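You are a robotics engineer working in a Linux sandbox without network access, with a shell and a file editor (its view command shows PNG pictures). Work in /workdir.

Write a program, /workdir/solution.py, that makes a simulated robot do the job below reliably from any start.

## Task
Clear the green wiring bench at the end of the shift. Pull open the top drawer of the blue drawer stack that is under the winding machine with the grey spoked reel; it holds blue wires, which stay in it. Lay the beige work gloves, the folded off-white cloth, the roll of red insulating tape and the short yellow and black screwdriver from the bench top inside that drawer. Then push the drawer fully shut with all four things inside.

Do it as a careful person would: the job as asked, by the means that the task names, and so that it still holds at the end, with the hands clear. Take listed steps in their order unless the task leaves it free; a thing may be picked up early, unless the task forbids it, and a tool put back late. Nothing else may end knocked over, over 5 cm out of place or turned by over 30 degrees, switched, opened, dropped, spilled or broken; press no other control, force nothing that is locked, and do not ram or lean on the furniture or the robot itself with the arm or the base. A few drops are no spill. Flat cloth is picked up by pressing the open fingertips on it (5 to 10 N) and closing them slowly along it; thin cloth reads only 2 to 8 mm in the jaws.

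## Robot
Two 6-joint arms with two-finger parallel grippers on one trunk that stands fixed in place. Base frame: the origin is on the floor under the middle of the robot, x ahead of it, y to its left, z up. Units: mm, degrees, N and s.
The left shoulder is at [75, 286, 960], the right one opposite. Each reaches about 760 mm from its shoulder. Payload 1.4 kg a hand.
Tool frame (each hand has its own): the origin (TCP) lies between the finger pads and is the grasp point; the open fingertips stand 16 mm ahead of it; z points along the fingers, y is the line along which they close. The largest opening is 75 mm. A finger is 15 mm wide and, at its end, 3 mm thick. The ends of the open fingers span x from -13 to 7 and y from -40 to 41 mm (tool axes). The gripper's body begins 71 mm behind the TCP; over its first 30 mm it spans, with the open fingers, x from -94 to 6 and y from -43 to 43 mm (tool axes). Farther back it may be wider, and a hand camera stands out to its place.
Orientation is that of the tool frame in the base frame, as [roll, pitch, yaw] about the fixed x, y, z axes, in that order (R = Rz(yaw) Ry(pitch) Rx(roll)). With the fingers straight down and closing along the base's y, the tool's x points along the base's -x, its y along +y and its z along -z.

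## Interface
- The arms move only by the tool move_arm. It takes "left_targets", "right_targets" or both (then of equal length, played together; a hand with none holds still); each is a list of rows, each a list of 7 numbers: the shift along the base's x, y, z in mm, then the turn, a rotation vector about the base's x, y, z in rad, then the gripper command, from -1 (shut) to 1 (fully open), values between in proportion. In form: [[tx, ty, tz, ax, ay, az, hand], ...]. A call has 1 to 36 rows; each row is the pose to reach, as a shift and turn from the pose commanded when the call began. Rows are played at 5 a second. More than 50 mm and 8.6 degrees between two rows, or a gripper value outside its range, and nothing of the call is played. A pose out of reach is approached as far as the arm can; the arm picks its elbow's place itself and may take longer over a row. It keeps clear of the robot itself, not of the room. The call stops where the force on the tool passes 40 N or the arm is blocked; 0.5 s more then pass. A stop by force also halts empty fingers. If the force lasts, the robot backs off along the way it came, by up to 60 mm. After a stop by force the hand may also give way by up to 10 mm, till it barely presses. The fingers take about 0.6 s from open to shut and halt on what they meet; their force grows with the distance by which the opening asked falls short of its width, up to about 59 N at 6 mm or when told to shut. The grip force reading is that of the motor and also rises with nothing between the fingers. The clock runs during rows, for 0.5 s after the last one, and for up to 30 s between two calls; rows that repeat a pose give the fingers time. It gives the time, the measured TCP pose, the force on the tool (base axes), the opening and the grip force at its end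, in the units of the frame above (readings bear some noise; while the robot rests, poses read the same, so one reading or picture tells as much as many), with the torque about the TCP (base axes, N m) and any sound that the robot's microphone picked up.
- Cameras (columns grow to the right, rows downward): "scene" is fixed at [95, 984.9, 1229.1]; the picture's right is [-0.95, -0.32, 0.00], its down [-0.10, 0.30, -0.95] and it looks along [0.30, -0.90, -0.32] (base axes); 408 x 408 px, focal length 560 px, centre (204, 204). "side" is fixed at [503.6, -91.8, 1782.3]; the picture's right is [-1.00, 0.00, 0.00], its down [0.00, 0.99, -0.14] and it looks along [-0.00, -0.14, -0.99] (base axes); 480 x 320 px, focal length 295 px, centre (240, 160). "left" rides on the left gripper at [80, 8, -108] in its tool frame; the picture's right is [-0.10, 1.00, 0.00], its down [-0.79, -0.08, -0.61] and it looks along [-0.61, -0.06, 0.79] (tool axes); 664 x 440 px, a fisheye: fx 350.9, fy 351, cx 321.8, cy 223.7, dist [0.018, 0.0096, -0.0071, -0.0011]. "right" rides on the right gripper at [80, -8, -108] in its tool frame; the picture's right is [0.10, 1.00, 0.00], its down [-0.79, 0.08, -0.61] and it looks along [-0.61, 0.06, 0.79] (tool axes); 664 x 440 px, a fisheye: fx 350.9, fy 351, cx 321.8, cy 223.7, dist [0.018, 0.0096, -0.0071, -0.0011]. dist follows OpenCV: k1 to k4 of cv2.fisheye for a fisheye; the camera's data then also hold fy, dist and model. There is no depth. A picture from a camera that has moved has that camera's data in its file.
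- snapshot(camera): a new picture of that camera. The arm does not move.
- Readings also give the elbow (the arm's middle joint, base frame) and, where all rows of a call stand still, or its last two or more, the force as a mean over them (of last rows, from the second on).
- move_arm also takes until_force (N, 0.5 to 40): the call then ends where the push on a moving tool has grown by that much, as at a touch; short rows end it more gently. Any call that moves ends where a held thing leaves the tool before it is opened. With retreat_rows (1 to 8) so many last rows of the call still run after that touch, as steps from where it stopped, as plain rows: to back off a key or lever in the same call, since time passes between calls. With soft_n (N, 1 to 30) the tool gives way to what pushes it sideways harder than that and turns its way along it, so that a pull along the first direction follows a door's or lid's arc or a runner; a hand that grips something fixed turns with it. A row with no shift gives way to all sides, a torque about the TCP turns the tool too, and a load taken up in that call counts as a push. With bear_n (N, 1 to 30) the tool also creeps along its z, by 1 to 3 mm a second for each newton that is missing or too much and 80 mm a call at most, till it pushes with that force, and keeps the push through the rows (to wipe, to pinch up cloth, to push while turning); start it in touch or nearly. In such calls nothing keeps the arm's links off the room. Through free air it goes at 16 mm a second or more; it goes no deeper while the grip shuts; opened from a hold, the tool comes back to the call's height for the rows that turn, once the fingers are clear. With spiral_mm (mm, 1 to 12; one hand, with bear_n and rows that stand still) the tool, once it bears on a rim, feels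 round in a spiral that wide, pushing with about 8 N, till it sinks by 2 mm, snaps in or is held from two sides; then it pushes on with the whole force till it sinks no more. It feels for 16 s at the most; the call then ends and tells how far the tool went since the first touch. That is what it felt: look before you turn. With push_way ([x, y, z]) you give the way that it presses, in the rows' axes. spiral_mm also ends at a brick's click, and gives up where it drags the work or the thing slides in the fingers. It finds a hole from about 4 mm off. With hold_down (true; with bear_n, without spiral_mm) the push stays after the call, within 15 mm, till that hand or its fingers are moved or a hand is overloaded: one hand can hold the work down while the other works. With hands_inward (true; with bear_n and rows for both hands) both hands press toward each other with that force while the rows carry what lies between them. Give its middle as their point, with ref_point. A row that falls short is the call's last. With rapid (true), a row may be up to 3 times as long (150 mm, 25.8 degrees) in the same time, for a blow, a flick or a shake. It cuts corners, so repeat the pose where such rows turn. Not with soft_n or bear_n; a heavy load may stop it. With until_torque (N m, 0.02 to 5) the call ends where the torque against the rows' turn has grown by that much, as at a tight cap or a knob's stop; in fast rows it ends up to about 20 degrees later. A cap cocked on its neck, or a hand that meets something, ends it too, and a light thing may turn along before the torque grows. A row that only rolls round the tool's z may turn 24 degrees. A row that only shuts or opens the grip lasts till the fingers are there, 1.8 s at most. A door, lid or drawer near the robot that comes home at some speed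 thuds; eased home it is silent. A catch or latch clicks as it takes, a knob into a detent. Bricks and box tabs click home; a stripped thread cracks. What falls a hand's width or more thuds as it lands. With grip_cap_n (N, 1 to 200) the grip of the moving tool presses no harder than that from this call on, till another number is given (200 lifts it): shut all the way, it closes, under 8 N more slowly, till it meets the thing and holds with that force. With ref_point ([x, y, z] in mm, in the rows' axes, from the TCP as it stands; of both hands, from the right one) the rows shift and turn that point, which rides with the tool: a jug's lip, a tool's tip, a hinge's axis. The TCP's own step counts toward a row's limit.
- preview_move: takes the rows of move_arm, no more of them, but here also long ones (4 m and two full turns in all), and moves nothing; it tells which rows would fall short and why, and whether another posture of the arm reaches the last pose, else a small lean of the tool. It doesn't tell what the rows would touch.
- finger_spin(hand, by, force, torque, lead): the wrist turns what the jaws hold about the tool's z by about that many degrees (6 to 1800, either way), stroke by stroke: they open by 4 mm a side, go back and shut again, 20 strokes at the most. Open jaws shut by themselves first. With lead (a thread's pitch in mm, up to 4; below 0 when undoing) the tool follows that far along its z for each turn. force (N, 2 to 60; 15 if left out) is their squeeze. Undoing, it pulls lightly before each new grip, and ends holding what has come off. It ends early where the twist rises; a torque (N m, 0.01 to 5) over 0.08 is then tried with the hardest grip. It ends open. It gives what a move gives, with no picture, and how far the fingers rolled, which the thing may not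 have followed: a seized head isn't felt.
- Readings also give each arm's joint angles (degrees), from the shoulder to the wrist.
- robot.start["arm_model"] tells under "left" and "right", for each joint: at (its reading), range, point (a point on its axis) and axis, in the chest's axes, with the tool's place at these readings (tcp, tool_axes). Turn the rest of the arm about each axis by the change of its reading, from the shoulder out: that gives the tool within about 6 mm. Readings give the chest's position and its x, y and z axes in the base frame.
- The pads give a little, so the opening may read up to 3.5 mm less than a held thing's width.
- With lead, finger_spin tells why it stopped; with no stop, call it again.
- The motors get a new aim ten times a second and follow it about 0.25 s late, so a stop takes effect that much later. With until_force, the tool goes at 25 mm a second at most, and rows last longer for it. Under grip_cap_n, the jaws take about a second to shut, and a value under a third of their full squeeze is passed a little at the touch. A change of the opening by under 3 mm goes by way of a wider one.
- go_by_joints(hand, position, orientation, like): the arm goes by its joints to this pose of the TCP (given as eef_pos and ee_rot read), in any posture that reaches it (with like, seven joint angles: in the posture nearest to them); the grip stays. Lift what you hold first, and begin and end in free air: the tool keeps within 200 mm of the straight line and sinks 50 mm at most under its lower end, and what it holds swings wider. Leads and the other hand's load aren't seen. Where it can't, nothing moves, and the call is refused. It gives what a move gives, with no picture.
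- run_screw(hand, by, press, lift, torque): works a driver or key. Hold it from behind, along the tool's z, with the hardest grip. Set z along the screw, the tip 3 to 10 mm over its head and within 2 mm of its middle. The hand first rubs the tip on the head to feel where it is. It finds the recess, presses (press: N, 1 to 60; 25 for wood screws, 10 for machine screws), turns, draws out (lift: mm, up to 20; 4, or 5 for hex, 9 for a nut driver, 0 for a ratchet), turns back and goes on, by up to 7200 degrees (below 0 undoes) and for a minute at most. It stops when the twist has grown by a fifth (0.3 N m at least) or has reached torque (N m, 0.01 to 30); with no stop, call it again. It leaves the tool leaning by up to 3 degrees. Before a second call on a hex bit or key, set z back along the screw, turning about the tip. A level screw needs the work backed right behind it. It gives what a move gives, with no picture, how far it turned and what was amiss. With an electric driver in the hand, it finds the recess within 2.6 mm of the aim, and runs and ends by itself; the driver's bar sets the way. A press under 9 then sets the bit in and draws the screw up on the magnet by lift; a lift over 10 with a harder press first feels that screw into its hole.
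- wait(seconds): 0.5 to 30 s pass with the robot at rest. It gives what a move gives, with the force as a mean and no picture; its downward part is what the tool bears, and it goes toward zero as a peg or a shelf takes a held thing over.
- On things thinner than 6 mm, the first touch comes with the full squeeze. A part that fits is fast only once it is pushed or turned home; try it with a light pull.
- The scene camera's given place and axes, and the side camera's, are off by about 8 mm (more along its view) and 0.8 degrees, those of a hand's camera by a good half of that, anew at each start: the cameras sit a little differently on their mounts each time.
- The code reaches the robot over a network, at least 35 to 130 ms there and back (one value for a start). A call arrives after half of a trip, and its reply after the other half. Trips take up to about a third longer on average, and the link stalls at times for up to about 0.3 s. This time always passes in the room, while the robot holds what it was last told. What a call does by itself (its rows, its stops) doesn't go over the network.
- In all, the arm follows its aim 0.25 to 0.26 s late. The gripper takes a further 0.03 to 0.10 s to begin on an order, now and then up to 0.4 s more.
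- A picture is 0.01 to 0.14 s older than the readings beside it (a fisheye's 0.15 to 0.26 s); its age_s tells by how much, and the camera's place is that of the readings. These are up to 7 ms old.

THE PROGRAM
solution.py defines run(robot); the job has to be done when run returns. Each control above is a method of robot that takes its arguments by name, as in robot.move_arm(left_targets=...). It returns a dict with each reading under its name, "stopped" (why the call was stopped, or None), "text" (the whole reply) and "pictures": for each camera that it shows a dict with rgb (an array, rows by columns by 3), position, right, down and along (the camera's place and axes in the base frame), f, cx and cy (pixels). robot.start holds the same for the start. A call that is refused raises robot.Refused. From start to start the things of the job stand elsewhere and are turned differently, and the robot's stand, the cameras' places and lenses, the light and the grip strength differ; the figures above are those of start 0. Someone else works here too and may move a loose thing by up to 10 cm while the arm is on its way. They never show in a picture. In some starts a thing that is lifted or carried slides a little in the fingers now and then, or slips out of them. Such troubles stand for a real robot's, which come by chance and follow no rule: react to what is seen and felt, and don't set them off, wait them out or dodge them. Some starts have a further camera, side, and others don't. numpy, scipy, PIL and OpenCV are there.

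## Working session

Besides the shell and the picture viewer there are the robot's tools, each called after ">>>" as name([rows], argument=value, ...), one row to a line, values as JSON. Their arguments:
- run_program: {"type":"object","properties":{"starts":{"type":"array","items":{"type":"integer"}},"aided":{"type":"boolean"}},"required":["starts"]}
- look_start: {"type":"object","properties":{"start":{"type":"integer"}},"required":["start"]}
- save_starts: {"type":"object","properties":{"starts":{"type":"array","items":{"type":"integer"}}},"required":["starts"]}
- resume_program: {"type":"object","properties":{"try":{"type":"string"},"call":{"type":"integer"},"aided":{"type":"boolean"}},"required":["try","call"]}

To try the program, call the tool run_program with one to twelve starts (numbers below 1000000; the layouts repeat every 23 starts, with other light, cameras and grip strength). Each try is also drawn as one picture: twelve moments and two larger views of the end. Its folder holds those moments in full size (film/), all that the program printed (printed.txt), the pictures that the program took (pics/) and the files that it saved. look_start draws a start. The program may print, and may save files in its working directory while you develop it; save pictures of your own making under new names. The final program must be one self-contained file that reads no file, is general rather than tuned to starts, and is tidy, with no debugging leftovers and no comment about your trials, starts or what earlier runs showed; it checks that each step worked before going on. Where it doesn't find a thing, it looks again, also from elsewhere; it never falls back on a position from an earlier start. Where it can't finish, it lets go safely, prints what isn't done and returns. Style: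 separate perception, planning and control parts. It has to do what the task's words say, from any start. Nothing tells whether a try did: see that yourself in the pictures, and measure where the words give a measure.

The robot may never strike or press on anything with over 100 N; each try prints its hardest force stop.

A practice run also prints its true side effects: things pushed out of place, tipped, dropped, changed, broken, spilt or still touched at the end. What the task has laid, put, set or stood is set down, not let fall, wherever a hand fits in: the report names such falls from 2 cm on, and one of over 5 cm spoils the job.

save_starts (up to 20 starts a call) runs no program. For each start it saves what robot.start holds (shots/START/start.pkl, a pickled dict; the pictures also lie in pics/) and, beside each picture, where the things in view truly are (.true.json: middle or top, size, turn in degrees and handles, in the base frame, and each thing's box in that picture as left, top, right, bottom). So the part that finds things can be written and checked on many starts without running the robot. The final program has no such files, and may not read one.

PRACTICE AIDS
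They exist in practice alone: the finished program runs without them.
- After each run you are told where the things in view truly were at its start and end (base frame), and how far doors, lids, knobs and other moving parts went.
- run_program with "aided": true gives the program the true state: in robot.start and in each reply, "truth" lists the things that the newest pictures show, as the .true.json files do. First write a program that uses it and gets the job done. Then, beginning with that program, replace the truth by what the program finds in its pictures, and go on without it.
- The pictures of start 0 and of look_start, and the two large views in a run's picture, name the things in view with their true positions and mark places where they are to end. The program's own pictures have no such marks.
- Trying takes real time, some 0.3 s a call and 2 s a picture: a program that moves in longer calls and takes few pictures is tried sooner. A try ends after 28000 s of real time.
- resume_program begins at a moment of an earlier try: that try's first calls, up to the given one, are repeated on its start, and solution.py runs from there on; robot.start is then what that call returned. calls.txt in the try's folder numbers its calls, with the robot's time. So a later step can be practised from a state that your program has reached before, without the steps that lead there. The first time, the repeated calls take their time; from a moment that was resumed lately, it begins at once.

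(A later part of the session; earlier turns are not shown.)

```bash
cd /workdir && cat src/d_control.py src/a2_model.py
```

```text
# =============================================================================
# Control
# =============================================================================

class Hand:
    """One arm with its gripper. Poses are in the bench frame.

    aim is where the tool is told to be, pose where it is: as read, and mended by what its camera has
    found to be amiss with the readings. Of that, the joints' zeros hold everywhere; the remnant holds
    near the last look, and doubt grows to 1 as the hand goes away from there.
    """
    MAX_ROWS = 36

    def __init__(self, robot, side, base, readings):
        self.robot, self.side, self.base = robot, side, base
        self.arm = Arm(robot.start, side, base)
        self.width = FULL_OPENING
        self.held, self.load, self.least_opening = None, NO_LOAD, 0.0
        self.missed = set()     # what it has failed to grip
        self.zeros_covariance, self.remnant, self.doubt = ZEROS_SPREAD @ ZEROS_SPREAD.T, np.zeros(6), 1.0
        self.note(readings)
        self.aim = self.pose

    def note(self, readings):
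        self.read = self.base @ read_tool(readings, self.side)
        self.opening = readings[f"{self.side}_opening"]
        self.force = self.base.R @ readings[f"{self.side}_ft_force"]

    def error(self, pose):
        """The move from the tool's reading to the tool, near a pose."""
        return self.arm.jacobian(pose) @ self.arm.zeros + self.remnant

    @property
    def pose(self):
        return self.read.moved(self.error(self.read))

    @property
    def posture(self):
        return self.arm.posture(self.read) + self.arm.zeros

    @property
    def spread(self):
        """How far the pose may still be off."""
        jacobian = self.arm.jacobian(self.read)
        return self.doubt * np.linalg.cholesky(jacobian @ self.zeros_covariance @ jacobian.T + REMNANT_SPREAD ** 2)

    def mend(self, error, learn):
        """Take the pose to be off by a further move. A good look from a new place tells of the zeros, too."""
        self.remnant = self.remnant + error
        if learn and self.doubt == 1:
            jacobian = self.arm.jacobian(self.read)
            gain = self.zeros_covariance @ jacobian.T @ np.linalg.inv(self.spread @ self.spread.T)
            self.zeros_covariance -= gain @ jacobian @ self.zeros_covariance
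            self.arm.zeros += gain @ self.remnant
            self.remnant -= jacobian @ gain @ self.remnant
        self.aim, self.doubt = self.pose, 0.5

    def play(self, poses, widths=None, **options):
        """Run through poses, a row each."""
        widths = [self.width] * len(poses) if widths is None else widths
        for first in range(0, len(poses), self.MAX_ROWS):
            part, before = slice(first, first + self.MAX_ROWS), self.posture
            start, *goals = (pose.moved(-self.error(pose)) for pose in [self.aim, *poses[part]])
            rows = [[*(goal.p - start.p) @ self.base.R, *turn_vector(goal.R @ start.R.T) @ self.base.R,
                     2 * width / FULL_OPENING - 1] for goal, width in zip(goals, widths[part])]
            reply = self.robot.move_arm(**{f"{self.side}_targets": np.round(rows, 5).tolist()}, **options)
            self.note(reply)
            self.aim, self.width = poses[part][-1], widths[part][-1]
            self.doubt = min(self.doubt + travel(before, self.posture) / 500, 1.0)
            stopped, short = reply["stopped"], any("out of reach" in key for key in reply)
            if short and self.pose.gap(self.aim)[0] > 40:
                stopped = stopped or "it cannot go that way"
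            if stopped or short:
                self.aim = self.pose
            if self.held and self.opening < self.least_opening:
                name, self.held, self.load = self.held, None, NO_LOAD
                raise Setback(f"the {name} slipped from the fingers")
            if stopped:
                raise (Bump if "force" in stopped else Setback)(f"the {self.side} arm was stopped: {stopped}")

    def along(self, goals, step=20.0, **options):
        """Go in straight lines through some poses."""
        poses = [self.aim]
        for goal in goals:
            start = poses[-1]
            distance, angle = start.gap(goal)
            count = int(max(distance / step, angle / 0.09)) + 1
            poses += [start.toward(goal, (i + 1) / count) for i in range(count)]
        self.play(poses[1:], **options)

    def shift(self, shift, step=20.0, **options):
        self.along([self.aim.shifted(shift)], step, **options)

    def press(self, way, free, most, due=None, give=5.5, step=7.0):
        """Go along way until the tool stands against something. Returns by how much it is held back, or 0.

        Friction swamps light forces, so a touch is told from how far the tool trails its aim. The
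        first stretch is free of touch. Short of the point where the touch is due, it takes more
        to tell one from a joint that sticks.
        """
        self.shift(free * way, 8.0 if free < 60 else 14.0)
        trails, pushes = [(self.aim.p - self.pose.p) @ way], [-self.force @ way]
        for _ in range(int(np.ceil((most - free) / step))):
            off, goal = self.pose.p - self.aim.p, self.aim.shifted(step * way)
            if not self.held:
                self.aim = self.aim.shifted((off - (off @ way) * way) / 2)
            try:
                self.along([goal], 9.0 if step > 5 else 3.0)
            except Bump:
                return 1.0
            trails.append((self.aim.p - self.pose.p) @ way)
            pushes.append(-self.force @ way)
            held_back, stalls = trails[-1] - min(trails[-4:]), trails[-1] - trails[-2] > 0.7 * step
            harder = pushes[-1] - min(pushes[0], pushes[-2] if stalls else np.inf)
            early = due is not None and (due - self.pose.p) @ way > 8
            if stalls and held_back > (2.6 * step if early else give) or harder > 11:
                return max(held_back, 1.0)
        return 0.0

    def follow(self, route, step=35.0):
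        """Go along a route of postures, easing in and out."""
        self.remnant, self.doubt = np.zeros(6), 1.0
        self.aim = self.pose
        f = self.arm.frames(np.vstack([between(a, b, 3.0) for a, b in zip(route, route[1:])]))
        turns = np.linalg.norm(turn_vector(f["R"][1:] @ np.swapaxes(f["R"][:-1], 1, 2)), axis=1)
        shifts = np.linalg.norm(np.diff(f["p"], axis=0), axis=1)
        rows = np.r_[0, np.cumsum(np.maximum(shifts / step, turns / 0.11))]
        speeds = np.ones(int(rows[-1]) + 2)
        speeds[[0, -1]] = 0.5
        marks = np.searchsorted(rows, np.cumsum(speeds) / speeds.sum() * rows[-1]).clip(0, len(rows) - 1)
        self.play([Pose(f["p"][i], f["R"][i]) for i in marks])

    def settle(self, goal, tolerance=1.5, tries=2):
        """Take up what the soft joints leave between the aim and the pose."""
        for _ in range(tries):
            distance, angle = self.pose.gap(goal)
            if distance < tolerance and angle < 0.02:
                break
            self.aim = self.pose
            self.along([goal])
        self.aim = goal

    def set_width(self, width, rows=2):
        if width != self.width:
            self.play([self.aim] * rows, [width] * rows)

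    def grip(self, name, force, rows=5):
        """Shut the fingers on a thing with a force at the most, and check that they hold it."""
        widths = np.linspace(self.width, 0, rows) if rows > 5 else np.zeros(rows)
        self.play([self.aim] * rows, list(widths), grip_cap_n=force)
        self.least_opening, most = GRIPS[name]
        if not self.least_opening < self.opening < most:
            self.missed.add(name)
            raise Setback(f"the fingers did not get the {name}")
        self.held, self.least_opening = name, 0.6 * self.least_opening

    def let_go(self, width):
        self.held, self.load = None, NO_LOAD
        self.set_width(min(width, FULL_OPENING), 3)


def read_tool(reply, side):
    rotation = Rotation.from_euler("xyz", reply[f"{side}_ee_rot"], degrees=True)
    return Pose(np.array(reply[f"{side}_eef_pos"]), rotation.as_matrix())


# =============================================================================
# The work place and the robot (boxes are x, x, y, y, z, z)
# =============================================================================

TOP = 800.0                 # height of the bench top
EDGE = -22.0                # y of its front edge
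HANDLE = 699.0              # height of the drawer's handle
WALL = (220.0, 714.0)       # x and height of the rim of its side walls
FLOOR = 605.0               # height of the drawer's floor
INSIDE = (-216, 216, -460, -57)     # of the shut drawer
RUNNERS = 400.0             # how far its runners let it come out
PULLS = (380, 350, 320, 300, 280)   # how far it may be drawn
WIDE = 330                  # far enough to leave room behind the wires
AJAR = 0.1                  # stands for a drawer that may or may not be shut

MAT = (-1500, 252, -712, -23.5, 795.5, TOP)
BOARD = (-1500, 256, -23, EDGE, 759, 795.5)         # the wooden edge under the mat
LABELS = [(-75, 75, -35, -35, 715, 744), (-75, 75, -35, -35, 552, 581)]     # of the top drawer and the next
STACK = (-238, 241, -51, -35, 98, 592)              # fronts of the lower drawers
BAR = (88, 6.2)                                     # a handle's half length and radius
HANDLES = (536, 163)                                # height of the second handle, and drop to the next
FLANGE = (-228.6, -247, 998, 109)                   # middle and radius of the wooden reel's face
FURNITURE = [(-1600, 1200, -750, EDGE, 759, TOP),   # bench top
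             (-238, 800, -700, -35, 0, 760),        # drawer stacks
             (-95, 95, -35, 8, 0, 545)]             # handles of the lower drawers
DRAWER = [(-238, 239, -52, -35, 590, 747), (-220, 220, -460, -35, 595, FLOOR),  # front, floor
          (-226, -214, -460, -35, 595, 718), (214, 226, -460, -35, 595, 718)]   # sides
ROUND_HANDLE = (-92, 92, -35, 7, HANDLE - 9, HANDLE + 9)
MACHINES = [(-338.5, 220, -440, -201, TOP, 819),      # winder: plate
            (-767, -570, -458, -143.5, TOP, 838),     # crimper: plate
            (-90, 0, -355, -255, 820, 965),         # winder: counter
            (95, 165, -280, -185, 1040, 1110),      # winder: crank
            (-745, -570, -440, -283, 840, 1140),    # crimper: column and strip of terminals
            (-745, -610, -440, -165, 940, 1140),    # crimper: head
            (-600, -542, -535, -277, 1115, 1375),   # crimper: reel
            (310, 620, -480, -130, TOP, 930)]       # heater on the next bench
REELS = [(-228, 1000, 112, -385, -245), (125, 1000, 108, -385, -265)]   # x, z, radius, y, y

FINGER = np.array([(-44, 0, -38.5), (-7.6, 0, 15.3), (4.9, 0, 15.9), (7.3, 1.6, 14.2),      # its outline, from
                   (7.7, 6.2, -13.3), (7.7, 21.7, -50.5), (8.5, 22.6, -59.6)])              # the pad's plane

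# How far things may be off, as square roots of covariances, in radians and mm.
MOUNT_SPREAD = np.diag(np.repeat([0.008, 4.0], 3))      # a hand's camera on its gripper
FIXED_SPREAD = np.diag(np.repeat([0.014, 8.0], 3))      # a fixed camera
HAND_SPREAD = np.diag(np.repeat([0.045, 6.0], 3))       # a tool from its reading
REMNANT_SPREAD = np.diag(np.repeat([0.013, 5.5], 3))    # the same, once the joints' zeros are known
ZEROS_SPREAD = np.diag([0.014, 0.006, 0.009, 0.05, 0.028, 0.04]) + np.outer([0, -0.027, -0.038, 0, 0, 0], np.eye(6)[3])
EDGE_NOISE = 2.5                # pixels

TRUNK = [(-90, 171, -438, 438, 780, 858), (-70, 70, -70, 70, 0, 785),   # in the base frame
         (-85, -20, -32, 32, 850, 2000)]
BENCH_AREAS = [(-130, 170, -195, -25), (-620, -360, -195, -25), (-400, -120, -195, -25),     # its free parts
               (-565, -345, -420, -195), (60, 250, -195, -25), (-760, -560, -140, -25)]
THINGS = ("gloves", "cloth", "tape", "screwdriver")
GRIPS = {"handle": (5, 20), "wall": (1, 12), "gloves": (12, 42),       # openings that tell a good grip
         "cloth": (1.2, 25), "tape": (52, 68), "screwdriver": (24, 42)}
SQUEEZES = {"tape": 200, "screwdriver": 25}     # N; a round handle would shoot out of a hard grip
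HANG = 115.0                # how far the cloth hangs below the TCP
GLOVES_SPAN = 140.0         # how far the gloves stand out ahead of it
SIDES = ("left", "right")
CAMERA = np.array([80.0, 0.0, -108.0])  # about where a hand's camera is, in the tool frame
FULL_OPENING = 75.0
TIP = np.array([-3.0, 0.0, 16.0])       # the middle of the fingers' ends, in the tool frame
REST = {"left": np.radians([75, 105, 100, 80, 0, 0]), "right": np.radians([-75, 105, 100, 80, 0, 0])}
NO_LOAD = np.zeros((0, 4))
JOINT_WEIGHTS = np.array([500.0, 450.0, 400.0, 260.0, 200.0, 140.0])    # mm of travel for a radian
```

```bash
cd /workdir && cat src/c_plan.py src/a_head.py
```

```text
# =============================================================================
# Planning: the arms and the room
# =============================================================================

class Arm:
    """Closed-form kinematics of one arm in the bench frame, for many postures at once.

    A posture holds: the heading of the arm's plane, the slope of the upper arm,
    the bends of elbow and wrist, the wrist's swing out of the plane, the roll.
    """

    def __init__(self, start, side, base):
        model = start["arm_model"][side]
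        chest = base @ Pose(np.array(start["chest position"]), np.array(start["chest axes"]).T)
        moving = [i for i, axis in enumerate(model["axis"]) if np.any(axis)]
        points = chest.out(np.array(model["point"])[moving])
        axes = unit(np.array(model["axis"])[moving] @ chest.R.T)
        tool = chest @ Pose(np.array(model["tcp"]), np.array(model["tool_axes"]).T)
        centre = points[5] + axes[5] * ((points[4] - points[5]) @ axes[5])
        self.ahead = bearing(base.R[:, 0])
        self.foot = np.array([*points[0][:2], points[1][2]])
        self.offset = np.linalg.norm(points[1] - self.foot)
        self.links = np.linalg.norm(np.diff([*points[1:4], centre], axis=0), axis=1)
        self.centre = tool.into(centre)
        self.zeros = np.zeros(6)    # by how much the joints stand beyond their readings
        now = self.posture(tool)
        frames = self.frames(now)
        own_axes = [UP, -frames["across"], frames["across"], frames["across"], frames["swing"], tool.R[:, 2]]
        signs = np.sign(np.sum(axes * own_axes, axis=1))
        play = np.array(model["range"])[moving] - np.array(model["at"])[moving, None]
        self.limits = np.sort(now[:, None] + np.radians(play) * signs[:, None], axis=1)

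    def frames(self, q):
        """Joint points and tool pose of postures q."""
        q = np.asarray(q, float)
        out = heading(q[..., 0] + self.ahead)
        across = np.cross(UP, out)
        slopes = q[..., 1:2] - np.cumsum(np.concatenate([0 * q[..., :1], q[..., 2:4]], -1), -1)
        ways = np.cos(slopes)[..., None] * out[..., None, :] + np.sin(slopes)[..., None] * UP
        shoulder = self.foot + self.offset * out
        chain = shoulder[..., None, :] + np.cumsum(ways * self.links[:, None], -2)
        swing = np.cross(ways[..., 2, :], across)
        z = np.cos(q[..., 4:5]) * ways[..., 2, :] + np.sin(q[..., 4:5]) * across
        x = -np.cos(q[..., 5:]) * swing - np.sin(q[..., 5:]) * np.cross(z, swing)
        R = np.stack([x, np.cross(z, x), z], -1)
        return dict(shoulder=shoulder, elbow=chain[..., 0, :], wrist=chain[..., 1, :], centre=chain[..., 2, :],
                    across=across, swing=swing, p=chain[..., 2, :] - R @ self.centre, R=R)

    def pose(self, q):
        frames = self.frames(q)
        return Pose(frames["p"], frames["R"])

    def postures(self, p, R):
        """Postures for tool poses, and the spare reach (below 0: too far)."""
        centre = p + R @ self.centre - self.foot
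        out = heading(bearing(centre))
        across = np.cross(UP, out)
        x, z = np.broadcast_to(R[..., 0], centre.shape), np.broadcast_to(R[..., 2], centre.shape)
        sideways = np.clip(np.sum(z * across, -1), -1, 1)
        way = unit(z - sideways[..., None] * across)
        wrist = centre - self.links[2] * way - self.offset * out
        r, h = np.sum(wrist * out, -1), wrist[..., 2]
        upper, fore = self.links[:2]
        bend = np.arccos(np.clip((r * r + h * h - upper ** 2 - fore ** 2) / (2 * upper * fore), -1, 1))
        slope = np.arctan2(h, r) + np.arctan2(fore * np.sin(bend), upper + fore * np.cos(bend))
        pitch = wrap(slope - bend - np.arctan2(way[..., 2], np.sum(way * out, -1)))
        swing = np.cross(way, across)
        roll = np.arctan2(-np.sum(x * np.cross(z, swing), -1), -np.sum(x * swing, -1))
        q = np.stack([wrap(bearing(centre) - self.ahead), slope, bend, pitch, np.arcsin(sideways), roll], -1)
        return q, upper + fore - np.hypot(r, h) * (1 + self.zeros[2] * np.tan(bend / 2) / 2)

    def posture(self, pose):
        return self.postures(pose.p, pose.R)[0]

    def jacobian(self, pose):
        """How the tool turns and shifts with each joint, at a pose."""
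        f = self.frames(self.posture(pose) + 1e-4 * np.eye(7, 6, -1))
        return np.hstack([turn_vector(f["R"][1:] @ f["R"][0].T), f["p"][1:] - f["p"][0]]).T / 1e-4

    def joint_room(self, q):
        """The least angle to a joint's end; the straight elbow does not count as one."""
        q = q - self.zeros
        room = np.minimum(q - self.limits[:, 0], self.limits[:, 1] - q)
        room[..., 2] = self.limits[2, 1] - q[..., 2]
        room[..., 3::2] *= np.cos(q[..., 4:5])      # with the wrist swung far, these two turn much for little
        return room.min(-1)

    def distance(self, points):
        """Level distance from the arm's first axis."""
        return np.linalg.norm((points - self.foot)[..., :2], axis=-1)

    def balls(self, q, opening=FULL_OPENING, load=NO_LOAD):
        """Balls (x, y, z, radius) that cover the arm, what hangs in the hand, and the hand."""
        f = self.frames(q)
        rise = np.cross(unit(f["wrist"] - f["elbow"]), f["across"])
        parts = [(f["shoulder"] + k * (f["elbow"] - f["shoulder"]), 48) for k in (0.5, 0.75, 1)]
        parts += [(f["elbow"] + k * (f["wrist"] - f["elbow"]) + 45 * (1 - k) ** 0.5 * rise, 42)
                  for k in (0.15, 0.4, 0.6, 0.8, 1)]
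        parts += [(f["centre"], 42), (f["centre"] + 40 * f["swing"], 38)]
        parts += [(f["p"] + ball[:3], ball[3]) for ball in load]
        parts += [(f["p"] + f["R"] @ ball[:3], ball[3]) for ball in hand_balls(opening)]
        return np.stack([np.concatenate([c, np.full_like(c[..., :1], r)], -1) for c, r in parts], -2)


def hand_balls(opening):
    """Balls in the tool frame that cover gripper and camera; the six of the fingers' ends come last."""
    body = [(x, y, -84, 14) for x in (-82, -44, -6) for y in (-31, 0, 31)]
    body += [(-44, 0, -120, 38), (88, 0, -116, 22), (50, 0, -118, 12), (15, 0, -120, 12)]
    finger = [(-70, 12, -68, 11), (-40, 14, -60, 14), (-8, 14, -60, 14), (-22, 9, -38, 12),
              (-4, 9, -32, 10), (-4, 5, -10, 8), (-2, 2, 12, 4)]
    return np.array(body + [(x, side * (opening / 2 + y), z, r) for x, y, z, r in finger for side in (-1, 1)], float)


def signed_distance(beyond):
    return np.linalg.norm(np.maximum(beyond, 0), axis=-1) + np.minimum(beyond.max(-1), 0)


def box_distance(points, box):
    return signed_distance(np.maximum(np.array(box[0::2]) - points, points - np.array(box[1::2])))


def reel_distance(points, reel):
    x, z, radius, back, front = reel
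    return signed_distance(np.stack([np.hypot(points[..., 0] - x, points[..., 2] - z) - radius,
                                     np.maximum(back - points[..., 1], points[..., 1] - front)], -1))


@dataclass
class Room:
    """What an arm has to keep clear of."""
    base: Pose                  # the robot's base frame
    drawn: float                # how far the drawer is out; may be one value for each posture
    drawer: list                # boxes round its parts when it is shut
    things: list                # boxes round the loose things
    other_arm: np.ndarray       # balls

    def gaps(self, balls):
        """For each ball, the gap to the nearest obstacle."""
        points = balls[..., :3]
        in_drawer = points - np.asarray(self.drawn)[..., None, None] * OUT
        in_base = self.base.into(points)
        gaps = [box_distance(points, box) for box in FURNITURE + MACHINES + self.things]
        gaps += [reel_distance(points, reel) for reel in REELS]
        gaps += [box_distance(in_drawer, box) for box in self.drawer]
        gaps += [box_distance(in_base, box) for box in TRUNK]
        gaps += [np.linalg.norm(points - ball[:3], axis=-1) - ball[3] for ball in self.other_arm]
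        return np.min(gaps, 0) - balls[..., 3]

    def clearance(self, arm, q, opening, load=NO_LOAD, tips_back=np.zeros(3)):
        """For each posture, the least gap to the room and from the hand to its own upper arm.

        Fingers that are meant to touch are judged as if they stood tips_back away.
        """
        balls = arm.balls(q, opening, load)
        balls[..., -6:, :3] += tips_back
        upper, hand = balls[..., :3, None, :], balls[..., None, 10:, :]
        own = np.linalg.norm(upper[..., :3] - hand[..., :3], axis=-1) - upper[..., 3] - hand[..., 3]
        gaps = self.gaps(balls)
        gaps[..., -6:] *= 2             # the fingertips' place is known best
        gaps[..., :10] -= 5             # that of the arm's links least
        return np.minimum(gaps.min(-1), own.min((-1, -2)) + 15)


def travel(a, b):
    return np.linalg.norm((b - a) * JOINT_WEIGHTS, axis=-1)


def between(a, b, step=15.0):
    return np.linspace(a, b, int(travel(a, b) / step) + 2)


def find_route(room, arm, start, goal, opening, load, margin=35.0):
    """Postures that lead from start to goal through free air, or None."""
    ends = np.array([start, goal])
    end_gaps = room.clearance(arm, ends, opening, load)

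    def free(q):
        near_ends = end_gaps - 3 + 0.1 * travel(q[:, None], ends)
        return room.clearance(arm, q, opening, load) >= np.minimum(margin, near_ends.min(1))

    def linked(a, b):
        return free(between(a, b)).all()

    if linked(start, goal):
        return [start, goal]
    raised = [arm.posture(arm.pose(q).shifted(height * UP)) for height in (80, 160, 240) for q in ends]
    rng = np.random.default_rng(0)
    for spread in (50, 100, 200, 320):
        nodes = start + rng.random((240, 1)) * (goal - start)
        nodes = nodes + rng.normal(size=nodes.shape) * spread / JOINT_WEIGHTS * [1, 1, 1, 0.6, 0.25, 0.3]
        nodes = np.vstack([raised, nodes])
        nodes = nodes[(arm.joint_room(nodes) > 0.1) & (nodes[:, 2] > 0.35)]
        nodes = nodes[free(nodes)]
        nodes = nodes[np.argsort(travel(start, nodes) + travel(nodes, goal))][:40]
        firsts, lasts = [], []
        for node in nodes:
            from_start, to_goal = linked(start, node), linked(node, goal)
            if from_start and to_goal:
                return [start, node, goal]
            firsts += [node] * int(from_start)
            lasts += [node] * int(to_goal)
        pairs = sorted(itertools.product(firsts, lasts),
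                       key=lambda n: travel(start, n[0]) + travel(*n) + travel(n[1], goal))
        for first, last in pairs[:40]:
            if linked(first, last):
                return [start, first, last, goal]
    return find_route(room, arm, start, goal, opening, load, margin - 12) if margin > 20 else None


"""Clear the wiring bench: open the drawer, lay four things in it, push it shut.

Parts: geometry helpers, perception, planning, control, and the job itself.
Units are mm, degrees in the constants and radians inside.

The bench frame has its origin on the floor under the middle of the shut
drawer's handle, x along the bench (to the left for one who faces it), y out of
the bench along the drawer's runners and z up.
"""
import contextlib
import itertools
from dataclasses import dataclass, replace

import cv2
import numpy as np
from scipy import linalg, ndimage
from scipy.spatial.transform import Rotation

# =============================================================================
# Geometry helpers
# =============================================================================

ALONG, OUT, UP = np.eye(3)


class Failure(Exception):
    """A step of the job cannot be done."""


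class Setback(Exception):
    """A step of the job did not work, and may be tried again."""


class Bump(Setback):
    """A move has been stopped by force."""


def unit(v):
    v = np.asarray(v, float)
    return v / np.maximum(np.linalg.norm(v, axis=-1, keepdims=True), 1e-12)


def turn(vector):
    """Rotation matrix of a rotation vector."""
    return Rotation.from_rotvec(vector).as_matrix()


def turn_vector(matrix):
    return Rotation.from_matrix(matrix).as_rotvec()


def heading(angle):
    """Level unit vector(s) at an angle from the x axis."""
    angle = np.asarray(angle, float)
    return np.stack([np.cos(angle), np.sin(angle), np.zeros_like(angle)], -1)


def bearing(vector):
    return np.arctan2(vector[..., 1], vector[..., 0])


def wrap(angle, period=2 * np.pi):
    return (angle + period / 2) % period - period / 2


@dataclass
class Pose:
    """A frame: its origin p and its axes, the columns of R."""
    p: np.ndarray
    R: np.ndarray

    def out(self, points):
        return np.asarray(points, float) @ self.R.T + self.p

    def into(self, points):
        return (np.asarray(points, float) - self.p) @ self.R

    def __matmul__(self, other):
        return Pose(self.out(other.p), self.R @ other.R)

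    def inverse(self):
        return Pose(-self.p @ self.R, self.R.T)

    def shifted(self, shift):
        return Pose(self.p + shift, self.R)

    def moved(self, move):
        """Turned about its origin by the first three values, and shifted by the last three."""
        return Pose(self.p + move[3:], turn(move[:3]) @ self.R)

    def backed(self, distance):
        return self.shifted(-distance * self.R[:, 2])

    def toward(self, other, part):
        swing = turn_vector(other.R @ self.R.T)
        return Pose(self.p + part * (other.p - self.p), turn(part * swing) @ self.R)

    def gap(self, other):
        """Distance and angle to another pose."""
        return np.linalg.norm(other.p - self.p), np.linalg.norm(turn_vector(other.R @ self.R.T))


def level_pose(point, angle):
    return Pose(np.asarray(point, float), turn(angle * UP))


def tool_axes(way, closing):
    """Orientation with the fingers along one direction, closing as near as can be along another."""
    z = unit(way)
    y = unit(closing - z * np.sum(closing * z, -1, keepdims=True))
    return np.stack([np.cross(y, z), y, np.broadcast_to(z, y.shape)], -1)


def leaning(azimuth, tilt, roll=0.0):
    """Orientations with the fingers tilted from straight down toward an azimuth.

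    With no roll they close along a level line, and the camera is on the lower side.
    """
    azimuth, tilt, roll = np.broadcast_arrays(azimuth, tilt, roll)
    way = heading(azimuth) * np.sin(tilt)[..., None] - UP * np.cos(tilt)[..., None]
    level = heading(azimuth + np.pi / 2)
    return tool_axes(way, level * np.cos(roll)[..., None] + np.cross(way, level) * np.sin(roll)[..., None])


def moved_box(box, shift):
    return tuple(np.add(box, np.repeat(shift, 2)))


def box_round(points, margin=0.0):
    return tuple(np.ravel([np.min(points, 0) - margin, np.max(points, 0) + margin], order="F"))


def box_middle(box):
    return np.reshape(box, (3, 2)).mean(1)


def grid(*ranges):
    """All combinations of some values, as one flat array for each."""
    return [values.ravel().astype(float) for values in np.meshgrid(*ranges, indexing="ij")]


def level_grid(area, height, step):
    """Points on a level area (x, x, y, y), in rows."""
    x, y = np.meshgrid(np.arange(area[0], area[1] + 1e-6, step), np.arange(area[2], area[3] + 1e-6, step))
    return np.stack([x, y, np.full_like(x, height)], -1)


def degrees(first, last, step):
    return np.radians(np.arange(first, last + step / 2, step))
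```

```bash
cd /workdir && cat src/c2_moves.py; cat /tmp/x_inj.py | tail -30; cat lg.sh
```

```text
# =============================================================================
# Planning: the moves of the job
# =============================================================================

HOVER = 35.0        # how far over a thing the last look at it is taken
# How to drag each thing: how far from its middle the fingers may press, the penalty for that,
# the height they press at, and the distance from the arm within which it can be grasped.
FETCHES = {"tape": ((0, 8, 16, 24), (0, 1, 3, 5), 12, 590), "screwdriver": ((-42, -35), (0, 2), 2, 590),
           "cloth": ((25, 35, 45, 53), (0, 0.3, 1, 2), 6, 620)}
# How much each thing in the drawer is shunned as ground for others, and from how far.
SHUNNED = {"gloves": (3, 20), "cloth": (2, 10), "wires": (10, 16), "tape": (1, 10), "screwdriver": (2, 6),
           "bump": (4, 10)}
CORNER = (-216, -85, EDGE, 70)      # of the drawer, beside the gloves; it is kept free for the screwdriver


@dataclass
class Plan:
    """Key poses of the tool for one move."""
    poses: list
    cost: float


def shortfall(value, wanted):
    return np.maximum(1 - value / wanted, 0) ** 2


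def least_gaps(room, arm, p, R, step, *hand):
    """For each of some rows of key poses, the least gap to the room at steps along it."""
    keys = np.arange(p.shape[1])
    blend = np.maximum(1 - np.abs(np.arange(0, keys[-1] + 0.1, step)[:, None] - keys), 0)
    drawn = blend @ np.broadcast_to(room.drawn, keys.shape)
    q = arm.postures(blend @ p, tool_axes(blend @ R[..., 2], blend @ R[..., 1]))[0]
    states, index = np.unique(np.c_[np.vstack(q), np.tile(drawn, len(q))].round(5), axis=0, return_inverse=True)
    gaps = replace(room, drawn=states[:, 6]).clearance(arm, states[:, :6], *hand)
    return np.where(arm.joint_room(q).min(1) > 0.04, gaps[index].reshape(len(q), -1).min(1), -np.inf)


def cheapest(room, arm, points, axes, cost, opening, tips_back, load=NO_LOAD, least_gap=8.0, spare=(20, 50)):
    """The best of many candidates that the arm can do, or None.

    points and axes hold a list of key poses; each has a value for every candidate.
    An arm that is nearly stretched moves roughly; spare tells how much reach must and should be left.
    """
    p = np.stack([np.broadcast_to(point, (len(cost), 3)) for point in points], 1)
    R = np.stack([np.broadcast_to(one, (len(cost), 3, 3)) for one in axes], 1)
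    q, left = arm.postures(p, R)
    left, joints = left.min(1), arm.joint_room(q).min(1)
    cost = cost + 4 * shortfall(joints, 0.35) + 3 * shortfall(left - spare[1] + 30, 30)
    order = np.array([i for i in np.argsort(cost) if joints[i] > 0.05 and left[i] > spare[0]], int)
    best = None
    for some in np.split(order, np.r_[60, 200, 500:len(order):1000]):
        if not len(some) or best and cost[some[0]] > best.cost:
            break
        for step in (1, 0.25):      # the key poses first, then the ways between them
            gaps = least_gaps(room, arm, p[some], R[some], step, opening, load, tips_back)
            some, gaps = some[gaps >= least_gap], gaps[gaps >= least_gap]
            if not len(some):
                break
        total = cost[some] + 8 * shortfall(gaps, 35)
        if len(some) and (not best or total.min() < best.cost):
            i = some[np.argmin(total)]
            best = Plan([Pose(*pose) for pose in zip(p[i], R[i])], total.min())
    return best


def feasible(room, arm, pose, opening):
    """Whether the fingers can be set down at a pose."""
    return bool(cheapest(room, arm, [pose.p], [pose.R], np.zeros(1), opening, 13 * UP, least_gap=2, spare=(4, 0)))


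def plan_escape(room, arm, pose, opening, barred):
    """A short step that gets the hand out of a tight place: backward if that can be, but not in a barred way."""
    ways = unit(np.stack(grid(*[(-1, -0.5, 0, 0.5, 1)] * 3), -1))
    cost = 3 * ways @ pose.R[:, 2] + sum(100 * np.maximum(ways @ way - 0.85, 0) for way in barred)
    return cheapest(room, arm, [pose.p + 22 * ways, pose.p + 45 * ways], [pose.R] * 2, cost, opening, 0 * UP,
                    least_gap=-25, spare=(5, 0))


def sideways(swing, tilt, flip):
    """Orientations that point into the bench and close across a bar that runs along it."""
    way = np.stack([np.sin(swing), -np.cos(swing) * np.cos(tilt), -np.cos(swing) * np.sin(tilt)], -1)
    return tool_axes(way, flip[:, None] * np.cross(way, ALONG))


def tips_over(point, axes, height):
    """TCP positions that put the fingers' ends over a point, their lowest corner at a height."""
    corner = 10 * np.abs(axes[..., 2, 0])
    return point * [1, 1, 0] + (height + corner)[..., None] * UP - axes @ TIP


def plan_drawer(room, arm, goal=0):
    """Key poses at the handle: well clear of it, before it, on it from where it is until it is out by goal,
    and before it again. Pressing it home takes some more reach."""
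    x, swing, tilt, more, flip, lift = grid((-35, 0, 35), degrees(-45, 45, 15), degrees(10, 59, 7),
                                            degrees(0, 50, 10), (-1, 1), (60, 30, 0) if room.drawn > 100 else [0])
    stations = room.drawn + np.array([0, 0, 0, 0.5, 1, 1]) * (goal - room.drawn)
    axes = [sideways(swing, tilt + more * y / max(*stations, PULLS[-1]), flip) for y in stations]
    points = [x[:, None] * ALONG + y * OUT + HANDLE * UP for y in stations]
    for end in (0, 1, -1):
        points[end] = points[end] - np.interp(stations[end], (0, 200), (55, 40)) * axes[end][..., 2]
    points[0] = points[0] + lift[:, None] * UP
    cost = 1.5 * swing ** 2 + (x / 70) ** 2 + 3 * (tilt - 0.4) ** 2 + more ** 2 + (lift.max() - lift) / 20
    return cheapest(replace(room, drawn=stations), arm, points, axes, cost, 20, 0 * UP,
                    least_gap=4 if goal else 2, spare=(20, 50) if goal else (10, 66))


def plan_pull(room, arm):
    """The plan that draws the drawer out far, but not so far that the arm gets into a tight place."""
    best = None
    for goal in PULLS:
        penalty = (PULLS[0] - goal) / 15
        plan = plan_drawer(room, arm, goal) if not best or penalty < best.cost else None
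        if plan and (not best or plan.cost + penalty < best.cost):
            best = Plan(plan.poses, plan.cost + penalty)
    return best


def plan_slide(room, arm, goal):
    """Key poses as at the handle, but for a grip from above on one of the drawer's side walls."""
    side, y, tilt, flip = grid((-1, 1), np.arange(60, 161, 20), degrees(-30, 30, 10), (-1, 1))
    axes = tool_axes(np.stack([0 * tilt, -np.sin(tilt), -np.cos(tilt)], -1), flip[:, None] * ALONG)
    stations = room.drawn + np.array([0, 0, 0, 0.5, 1, 1]) * (goal - room.drawn)
    on = np.stack([side * WALL[0], y - min(room.drawn, goal), np.full_like(y, WALL[1] - 10)], -1)
    points = [on + station * OUT - back * axes[..., 2] for station, back in zip(stations, (150, 58, 0, 0, 0, 58))]
    return cheapest(replace(room, drawn=stations), arm, points, [axes] * 6, 3 * tilt ** 2, FULL_OPENING, 0 * UP)


def handle_opening(pose):
    """The steeper the tool, the less room its inner finger has behind the handle."""
    return float(np.interp(-pose.R[2, 2], (0.7, 0.92), (56, 36)))


def overhang(gloves):
    """The point near the middle of the gloves where they stand out farthest toward the bench's edge."""
    points = trace(np.vstack([gloves.outline, gloves.outline[:1]]))
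    points = points[np.abs(points[:, 0] - gloves.middle[0]) < 17]
    return points[np.argmax(points[:, 1])]


def plan_gloves(room, arm, gloves, wires):
    """Key poses that take the gloves by their overhang and lay them at the drawer's back.

    They are: before the gloves, on them, lifted, carried along, carried out, lowered past the
    bench's edge, standing on the floor, laid down, drawn back from under them, and clear.
    """
    swing, tilt, flip, carry, steep, place, back, gap = grid(
        degrees(-30, 30, 10), degrees(2, 14, 3), (-1, 1), degrees(5, 45, 10), degrees(42, 58, 8),
        (-5, 15, 35, 55), (45, 33), (40, 25, 12))
    askew = wrap(bearing(gloves.axis), np.pi)
    level = sideways(swing, tilt, flip)
    carried, hanging = (sideways(swing - askew, slope, flip) for slope in (carry, steep))
    on = np.array([overhang(gloves)[0], EDGE + 18, TOP + 13])
    x = (place + (on - gloves.middle) @ heading(askew))[:, None] * ALONG
    high = -10 * OUT + (TOP + 175) * UP
    out = x + (EDGE + gap + GLOVES_SPAN * np.cos(steep))[:, None] * OUT
    y = np.clip(wires[2] - 105, 18, 50)
    down = x + [0, y + 30, 653]
    points = [on - back[:, None] * level[..., 2], on, on[0] * ALONG + high, x + high, out + 935 * UP, out + 835 * UP,
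              x + [0, y, 750], down, down + 20 * OUT - 10 * hanging[..., 2],
              down + 20 * OUT - 60 * hanging[..., 2] + 110 * UP]
    axes = [level, level, sideways(swing, (tilt + carry) / 2, flip), carried] + [hanging] * 6
    cost = 3 * swing ** 2 + 20 * (tilt - 0.09) ** 2 + carry ** 2 + 2 * (steep - 0.73)
    cost += (55 - place) / 50 + (45 - back) / 20 + 3 * shortfall(gap, 40)
    return cheapest(room, arm, points, axes, cost, 62, 14 * OUT, least_gap=2, spare=(10, 50))


def from_above(on, axes, back):
    """TCP positions on the way to some: where the camera has them in view, just over them, and on them."""
    return [on + HOVER * UP - back[:, None] * axes[..., 2], on + HOVER * UP, on]


def plan_grasp(room, arm, thing, tilt):
    """Key poses that lead round a small thing from above; the fingers close across it, if it is long."""
    long = thing.shape.symmetry > 0
    azimuths = bearing(thing.axis) + np.array([0, np.pi]) if long else degrees(0, 350, 10)
    azimuth, side, back = grid(azimuths, degrees(-15, 15, 5) if long else [0], (70, 120))
    axes = turn(side[:, None] * heading(azimuth)) @ leaning(azimuth, tilt)
    opening = grasp_opening(thing)
    on = tips_over(thing.middle + 7 * axes[..., 2], axes, TOP + opening / 2 * np.abs(axes[:, 2, 1]))
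    cost = 3 * (np.abs(tilt) - 0.3) ** 2 + 40 * side ** 2 - back / 100 + 1.2
    return cheapest(room, arm, from_above(on, axes, back), [axes] * 3, cost, opening, 13 * UP)


def grasp_opening(thing):
    return min(np.ptp(thing.shape.corners[:, 1]) + 24, FULL_OPENING)


def plan_pinch(room, arm, cloth):
    """Key poses that lead on to an edge of the cloth from above, with the outer finger a little lower."""
    side, along, tilt, flip, back = grid(range(4), (-25, -12, 0, 12, 25), degrees(-30, 30, 7.5), (-1, 1), (70, 120))
    first, second = cloth.outline[side.astype(int)], cloth.outline[side.astype(int) - 1]
    edge = unit(second - first)
    outward = np.cross(UP, edge)
    way = edge * np.sin(tilt)[:, None] - UP * np.cos(tilt)[:, None] - 0.09 * outward
    axes = tool_axes(way, flip[:, None] * outward)
    on = tips_over((first + second) / 2 + along[:, None] * edge - 11 * outward, axes, TOP + 3)
    cost = 4 * tilt ** 2 + (along / 35) ** 2 + 1.5 * (1 - outward[:, 1]) - back / 100 + 1.2
    return cheapest(room, arm, from_above(on, axes, back), [axes] * 3, cost, FULL_OPENING, 10 * UP)


def plan_drag(room, arm, thing, spots, penalties, shifts):
    """Key poses that set the shut fingers on one of some spots and slide a thing by one of some shifts."""
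    sweeps = thing.outline + 5 * UP + np.linspace(0, 1, 7)[:, None, None, None] * shifts[:, None]
    gaps = np.min([box_distance(sweeps, box) for box in MACHINES + room.things], 0).min(-1)
    shifts = shifts[np.all(gaps >= np.minimum(gaps[0] - 1, 4), 0)]
    if not len(shifts):
        return None
    shifts = shifts[np.argsort(np.linalg.norm(shifts, axis=1))[:6]]
    spot, shift, aside, tilt, roll = grid(range(len(spots)), range(len(shifts)), degrees(-20, 20, 10),
                                          degrees(15, 65, 5), np.radians([-105, -90, -75, 0, 75, 90, 105]))
    spots, penalties, shifts = spots[spot.astype(int)], penalties[spot.astype(int)], shifts[shift.astype(int)]
    axes = leaning(bearing(spots - arm.foot) + aside, tilt, roll)
    on = tips_over(spots, axes, spots[:, 2])
    cost = 3 * tilt ** 2 + penalties + np.linalg.norm(shifts, axis=1) / 60
    points = from_above(on, axes, np.full(len(on), 100)) + [on + shifts, on + shifts + 60 * UP]
    return cheapest(room, arm, points, [axes] * 5, cost, 0, 10 * UP, least_gap=3, spare=(6, 44))


def plan_fetch(room, arm, name, thing):
    """A drag that brings a thing that is too far for a grasp toward the arm."""
    offsets, penalties, height, reach = FETCHES[name]
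    spots = thing.middle + np.outer(offsets, unit((arm.foot - thing.middle) * [1, 1, 0])) + height * UP
    shifts = level_grid((-240, 240, -40, 240), 0, 20).reshape(-1, 3)
    near = arm.distance(thing.middle + shifts) < min(reach, arm.distance(thing.middle) - 30)
    shifts = shifts[near & (thing.middle[1] + shifts[:, 1] < EDGE - 40)]
    return plan_drag(room, arm, thing, spots, np.array(penalties), shifts)


def plan_nudge(room, arm, gloves, wires):
    """A drag that makes the gloves stand out over the bench's edge, at a place where the arm can take them."""
    for along in (0, 30, -30, 60, -60, 100, -100):
        shift = along * ALONG + (EDGE + 19 - overhang(gloves)[1]) * OUT
        if plan_gloves(room, arm, gloves.shifted(shift), wires):
            plan = plan_drag(room, arm, gloves, gloves.middle + 24 * UP[None], np.zeros(1), shift[None])
            if plan:
                return plan
    return None


def crowding(spots, radius, boxes):
    """How much a disc at each spot would lie on what is in the drawer; that is given as pairs of name and box."""
    total = np.zeros(spots.shape[:-1])
    for name, box in boxes:
        weight, distance = SHUNNED[name]
        total += weight * np.clip(1 - box_distance(spots, (*box[:4], 0, 2 * TOP)) / (radius + distance), 0, 1.5)
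    return total


def plan_set_down(room, arm, thing, grip, shunned, leeway=0.0):
    """Key poses over and on a free or at least even spot of the drawer for a thing that was gripped at the pose grip.

    The way down slants in under the bench's edge. A plan that is made well ahead needs some leeway.
    """
    x, y, spin, lean = grid(np.arange(-170, 171, 20), np.arange(30, room.drawn - 90, 15),
                            degrees(0, 345, 15), degrees(-16, 16, 16))
    on = np.stack([x, y, grip.p[2] - TOP + FLOOR + 20 * np.abs(lean)], -1)
    spins = turn((spin[:, None] - bearing(grip.R[:, 1])) * UP)
    axes = spins @ grip.R @ turn(lean[:, None] * OUT)
    fits = arm.postures(on, axes)[1] > 0
    on, spins, axes, lean = on[fits], spins[fits], axes[fits], lean[fits]
    fingers = np.outer((-0.5, 0, 0.5), grasp_opening(thing) * grip.R[:, 1])
    outline = np.vstack([trace((thing.outline - grip.p) * [1, 1, 0], step=14), fingers])
    spots = on[:, None] + outline @ np.swapaxes(spins, 1, 2)
    margin = -box_distance(spots, np.add(open_floor(room.drawn), (0, 0, -30, -30, 0, 0))).max(1)
    crowded = crowding(spots, 0, shunned)
    cost = crowded.mean(1) + 3 * crowded.max(1) - 2 * crowded.min(1) + 20 * shortfall(margin, 16) + 12 * lean ** 2
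    if thing.shape.symmetry:        # laid along the runners, it cannot roll to the wires
        cost += (spins @ thing.axis)[:, 0] ** 2 * (0.5 + 2 * crowded.max(1))
    return cheapest(room, arm, [on + (TOP + 55 - FLOOR) * UP + 52 * OUT, on], [axes] * 2, cost, FULL_OPENING, 10 * UP,
                    least_gap=8 + leeway, spare=(12 + leeway, 50))


def plan_transfer(room, arm, thing, shunned):
    """The grasp that is best together with the setting down that can follow it."""
    grasps = [plan_grasp(room, arm, thing, tilt) for tilt in degrees(-35, 35, 7)]
    best = None
    for grasp in sorted(filter(None, grasps), key=lambda plan: plan.cost):
        if best and grasp.cost + 1.5 > best.cost:
            break
        set_down = plan_set_down(room, arm, thing, grasp.poses[-1], shunned, 5)
        if set_down and (not best or grasp.cost + set_down.cost < best.cost):
            best = Plan(grasp.poses, grasp.cost + set_down.cost)
    return best


def plan_spread(room, arm, grip, laid):
    """Key poses that lay the hanging cloth flat: high, its end on the ground, half way, and down."""
    x, y, angle, flip, tilt, more = grid(np.arange(-145, 126, 15), np.arange(50, room.drawn - 120, 25),
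                                         degrees(0, 330, 30), (-1, 1), degrees(0, 40, 5), degrees(0, 15, 15))
    middle, forward = np.stack([x, y, np.full_like(x, FLOOR + 26)], -1), heading(angle)
    upper, lower = (tool_axes(leaning(bearing(middle - arm.foot), slope)[..., 2], flip[:, None] * forward)
                    for slope in (tilt + more, tilt))
    end = middle - forward * HANG / 2
    points = [middle + (HANG + 139) * UP, end + HANG * UP,
              end + 0.6 * HANG * (forward + UP), end + 0.9 * HANG * forward + 25 * UP]
    cost = crowding(middle, 50, [(name, box) for name, box in laid.items() if name != "gloves"])
    if "gloves" in laid:    # on them it leaves most of the floor free
        cost += np.linalg.norm((middle - box_middle(laid["gloves"]))[:, :2], axis=1) / 40
    cost += 2 * (np.sum(lower[..., 2] * forward, 1) + 0.26) ** 2 + more + 0.5 * np.sin(2 * angle) ** 2
    cost += 5 * (upper[:, 2, 0] - grip.R[2, 0]) ** 2
    return cheapest(room, arm, points, [upper, upper, lower, lower], cost, 40, 10 * UP, least_gap=4, spare=(10, 50))


def plan_passage(room, arm, start, goal, point, opening, load):
    """A pose at a point that lies well on the way between two postures."""
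    azimuth, tilt, roll = grid(degrees(0, 330, 30), degrees(0, 45, 15), degrees(0, 345, 15))
    axes = leaning(azimuth, tilt, roll)
    q = arm.postures(point, axes)[0]
    return cheapest(room, arm, [point], [axes], (travel(start, q) + travel(q, goal)) / 60, opening, 0 * UP, load)


def clear_of_fingers(rays):
    """Whether some directions from a hand's camera, in tool axes, show in its picture past the open fingers."""
    pitch, aside = np.arctan2(-rays[..., 0], rays[..., 2]), np.abs(rays[..., 1])
    return (pitch > 0.08) & (aside < 0.68) & ((pitch < 0.52) | (aside < 0.18) & (pitch < 0.95))


def plan_view(room, arm, area, height, near, used=()):
    """A pose close to the posture near from which the hand's camera sees a level area, away from used places."""
    targets = np.stack(grid(np.linspace(*area[:2], 6), np.linspace(*area[2:4], 5), [height + 5]), -1)
    azimuth, tilt, distance, roll = grid(degrees(0, 330, 30), degrees(5, 53, 16), (260, 330, 400, 480),
                                         degrees(0, 345, 15))
    sights = leaning(azimuth, tilt, roll)
    eyes = targets.mean(0) - distance[:, None] * sights[..., 2]
    axes = sights @ turn(0.32 * OUT)
    points = eyes - axes @ CAMERA
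    seen = clear_of_fingers(unit(targets - eyes[:, None]) @ axes)
    seen &= ~hidden(targets + 0 * eyes[:, None], eyes[:, None], bench_solids(room.drawn))
    cost = 10 * (1 - seen.mean(1)) + 2 * tilt ** 2 + distance / 400 + travel(near, arm.postures(points, axes)[0]) / 500
    cost += sum(10 * shortfall(np.linalg.norm(points - place, axis=1), 200) for place in used)
    return cheapest(room, arm, [points], [axes], cost, FULL_OPENING, 0 * UP, least_gap=25)


        if r and not DEPTH[0]: print('   ',name,'%.1f'%r.cost,*(['>%.0f'%np.degrees(bearing(r.poses[-1].R@a[1].R.T@a[0].axis))] if name=='plan_set_down' else []),'s%.0f'%min(arm.postures(P.p,P.R)[1] for P in r.poses),np.r_[r.poses[-1].p.round(),round(90-abs(np.degrees(wrap(bearing(r.poses[-1].R[:,1])+np.pi/2,np.pi))))],np.degrees(arm.posture(r.poses[-1])).round())
        return r
    globals()[name]=g
for _n in ('plan_pull','plan_slide','plan_drawer','plan_gloves','plan_transfer','plan_pinch','plan_drag','plan_set_down','plan_spread'): _plan(_n)
_init=Worker.__init__
def _init2(self,robot):
    robot.job=self; SPY[:]=[robot]; _init(self,robot); print('base',self.base.p,np.degrees(bearing(self.base.R[:,0])).round(1),robot.base and robot.base.p)
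Worker.__init__=_init2
_run=run
def run(robot):
    spy=Spy(robot); pickle.dump(robot.start,open('start.pkl','wb'))
    with open('log.txt','w') as f, contextlib.redirect_stdout(f):
        try: _run(spy); print('clock',spy.last['clock'],'calls',spy.n)
        except Exception: print(traceback.format_exc())
        finally: pickle.dump(REC,open('rec.pkl','wb'))
    print(*[l for l in open('log.txt') if l[0] not in ' -=b'][-14:],sep='')
_md=Job.move_drawer; INJ=[1]
def md(self,part,planner):
    if not INJ[0]: return _md(self,part,planner)
    INJ[0]=0
    hand, half, end = self.take_hold(part, planner)
    with self.moving_drawer(hand):
        hand.along([half, end], 14)
        print('lag',end.p[1] - hand.pose.p[1])
        hand.shift(60*OUT)
        raise Setback('injected')
Job.move_drawer=md
_sb=Job.search_bench
def sb(*a,**k): raise KeyError('enough')
Job.search_bench=sb
# lg.sh RUN [from,to] [all]
d=runs/$1; f=$d/log.txt; [ -f $f ] || f=$d/printed.txt
if [ -n "$3" ]; then cat -n $f; else cat -n $f | grep -v "^ *[0-9]*.  #"; fi | awk -v r="${2:-1,99999}" 'BEGIN{split(r,a,",")} $1>=a[1]&&$1<=a[2]' | sed 's/\t/ /; s/  */ /g; s/\. / /g; s/\.\]/]/g; s/\[ /[/g' | cut -c1-${4:-170}
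```

```bash
cd /workdir && ls runs | tail -20; ls runs/041* runs/045* | head -60
```

```text
037_start263
037_start264
039_start255
040_start255
041_start265
041_start266
041_start267
041_start268
041_start269
041_start270
041_start271
041_start272
041_start273
041_start274
041_start275
041_start278
042_start268
043_start268
044_start268
045_start268
runs/041_start265:
calls.txt
film
film.png
pics
printed.txt
solution.py

runs/041_start266:
calls.txt
film
film.png
pics
printed.txt
solution.py

runs/041_start267:
calls.txt
film
film.png
pics
printed.txt
solution.py

runs/041_start268:
calls.txt
film
film.png
pics
printed.txt
solution.py

runs/041_start269:
calls.txt
film
film.png
pics
printed.txt
solution.py

runs/041_start270:
calls.txt
film
film.png
pics
printed.txt
solution.py

runs/041_start271:
calls.txt
film
film.png
pics
printed.txt
solution.py

runs/041_start272:
calls.txt
film
film.png
```

```bash
cd /workdir && cat runs/041_start268/printed.txt | cut -c1-250; cut -c1-220 runs/041_start268/calls.txt | head -40; echo; cat runs/041_start271/printed.txt | cut -c1-250; grep -n -i "stop\|force" runs/041_start271/calls.txt | head; ls runs/042_start268 runs/044_start268
```

```text
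the left arm was stopped: it cannot go that way
there is no free way for the left arm
there is no free way for the left arm
there is no free way for the left arm
Not done: the drawer is not open, and nothing is laid in it
1 19.3 s move_arm
2 23.6 s move_arm
3 24.8 s move_arm
4 24.9 s snapshot
5 28.3 s move_arm
6 29.1 s move_arm
7 29.2 s snapshot
8 33.8 s move_arm
9 34.6 s move_arm
10 35.9 s move_arm
11 36.7 s move_arm
12 39.7 s move_arm
13 44.8 s move_arm
14 46.0 s move_arm
15 47.4 s move_arm
16 48.4 s move_arm
17 62.8 s move_arm
18 63.8 s move_arm
19 76.6 s move_arm
20 77.6 s move_arm
21 88.6 s move_arm
22 89.5 s move_arm

the left arm was stopped: stopped in row 1 (left hand): the force on the tool passed its limit at 40 N (the readings are from after the stop); the commanded pose is now the measured one
The bench is cleared and the drawer is shut.
runs/042_start268:
calls.txt
film
film.png
printed.txt
solution.py

runs/044_start268:
calls.txt
film
film.png
printed.txt
solution.py
```

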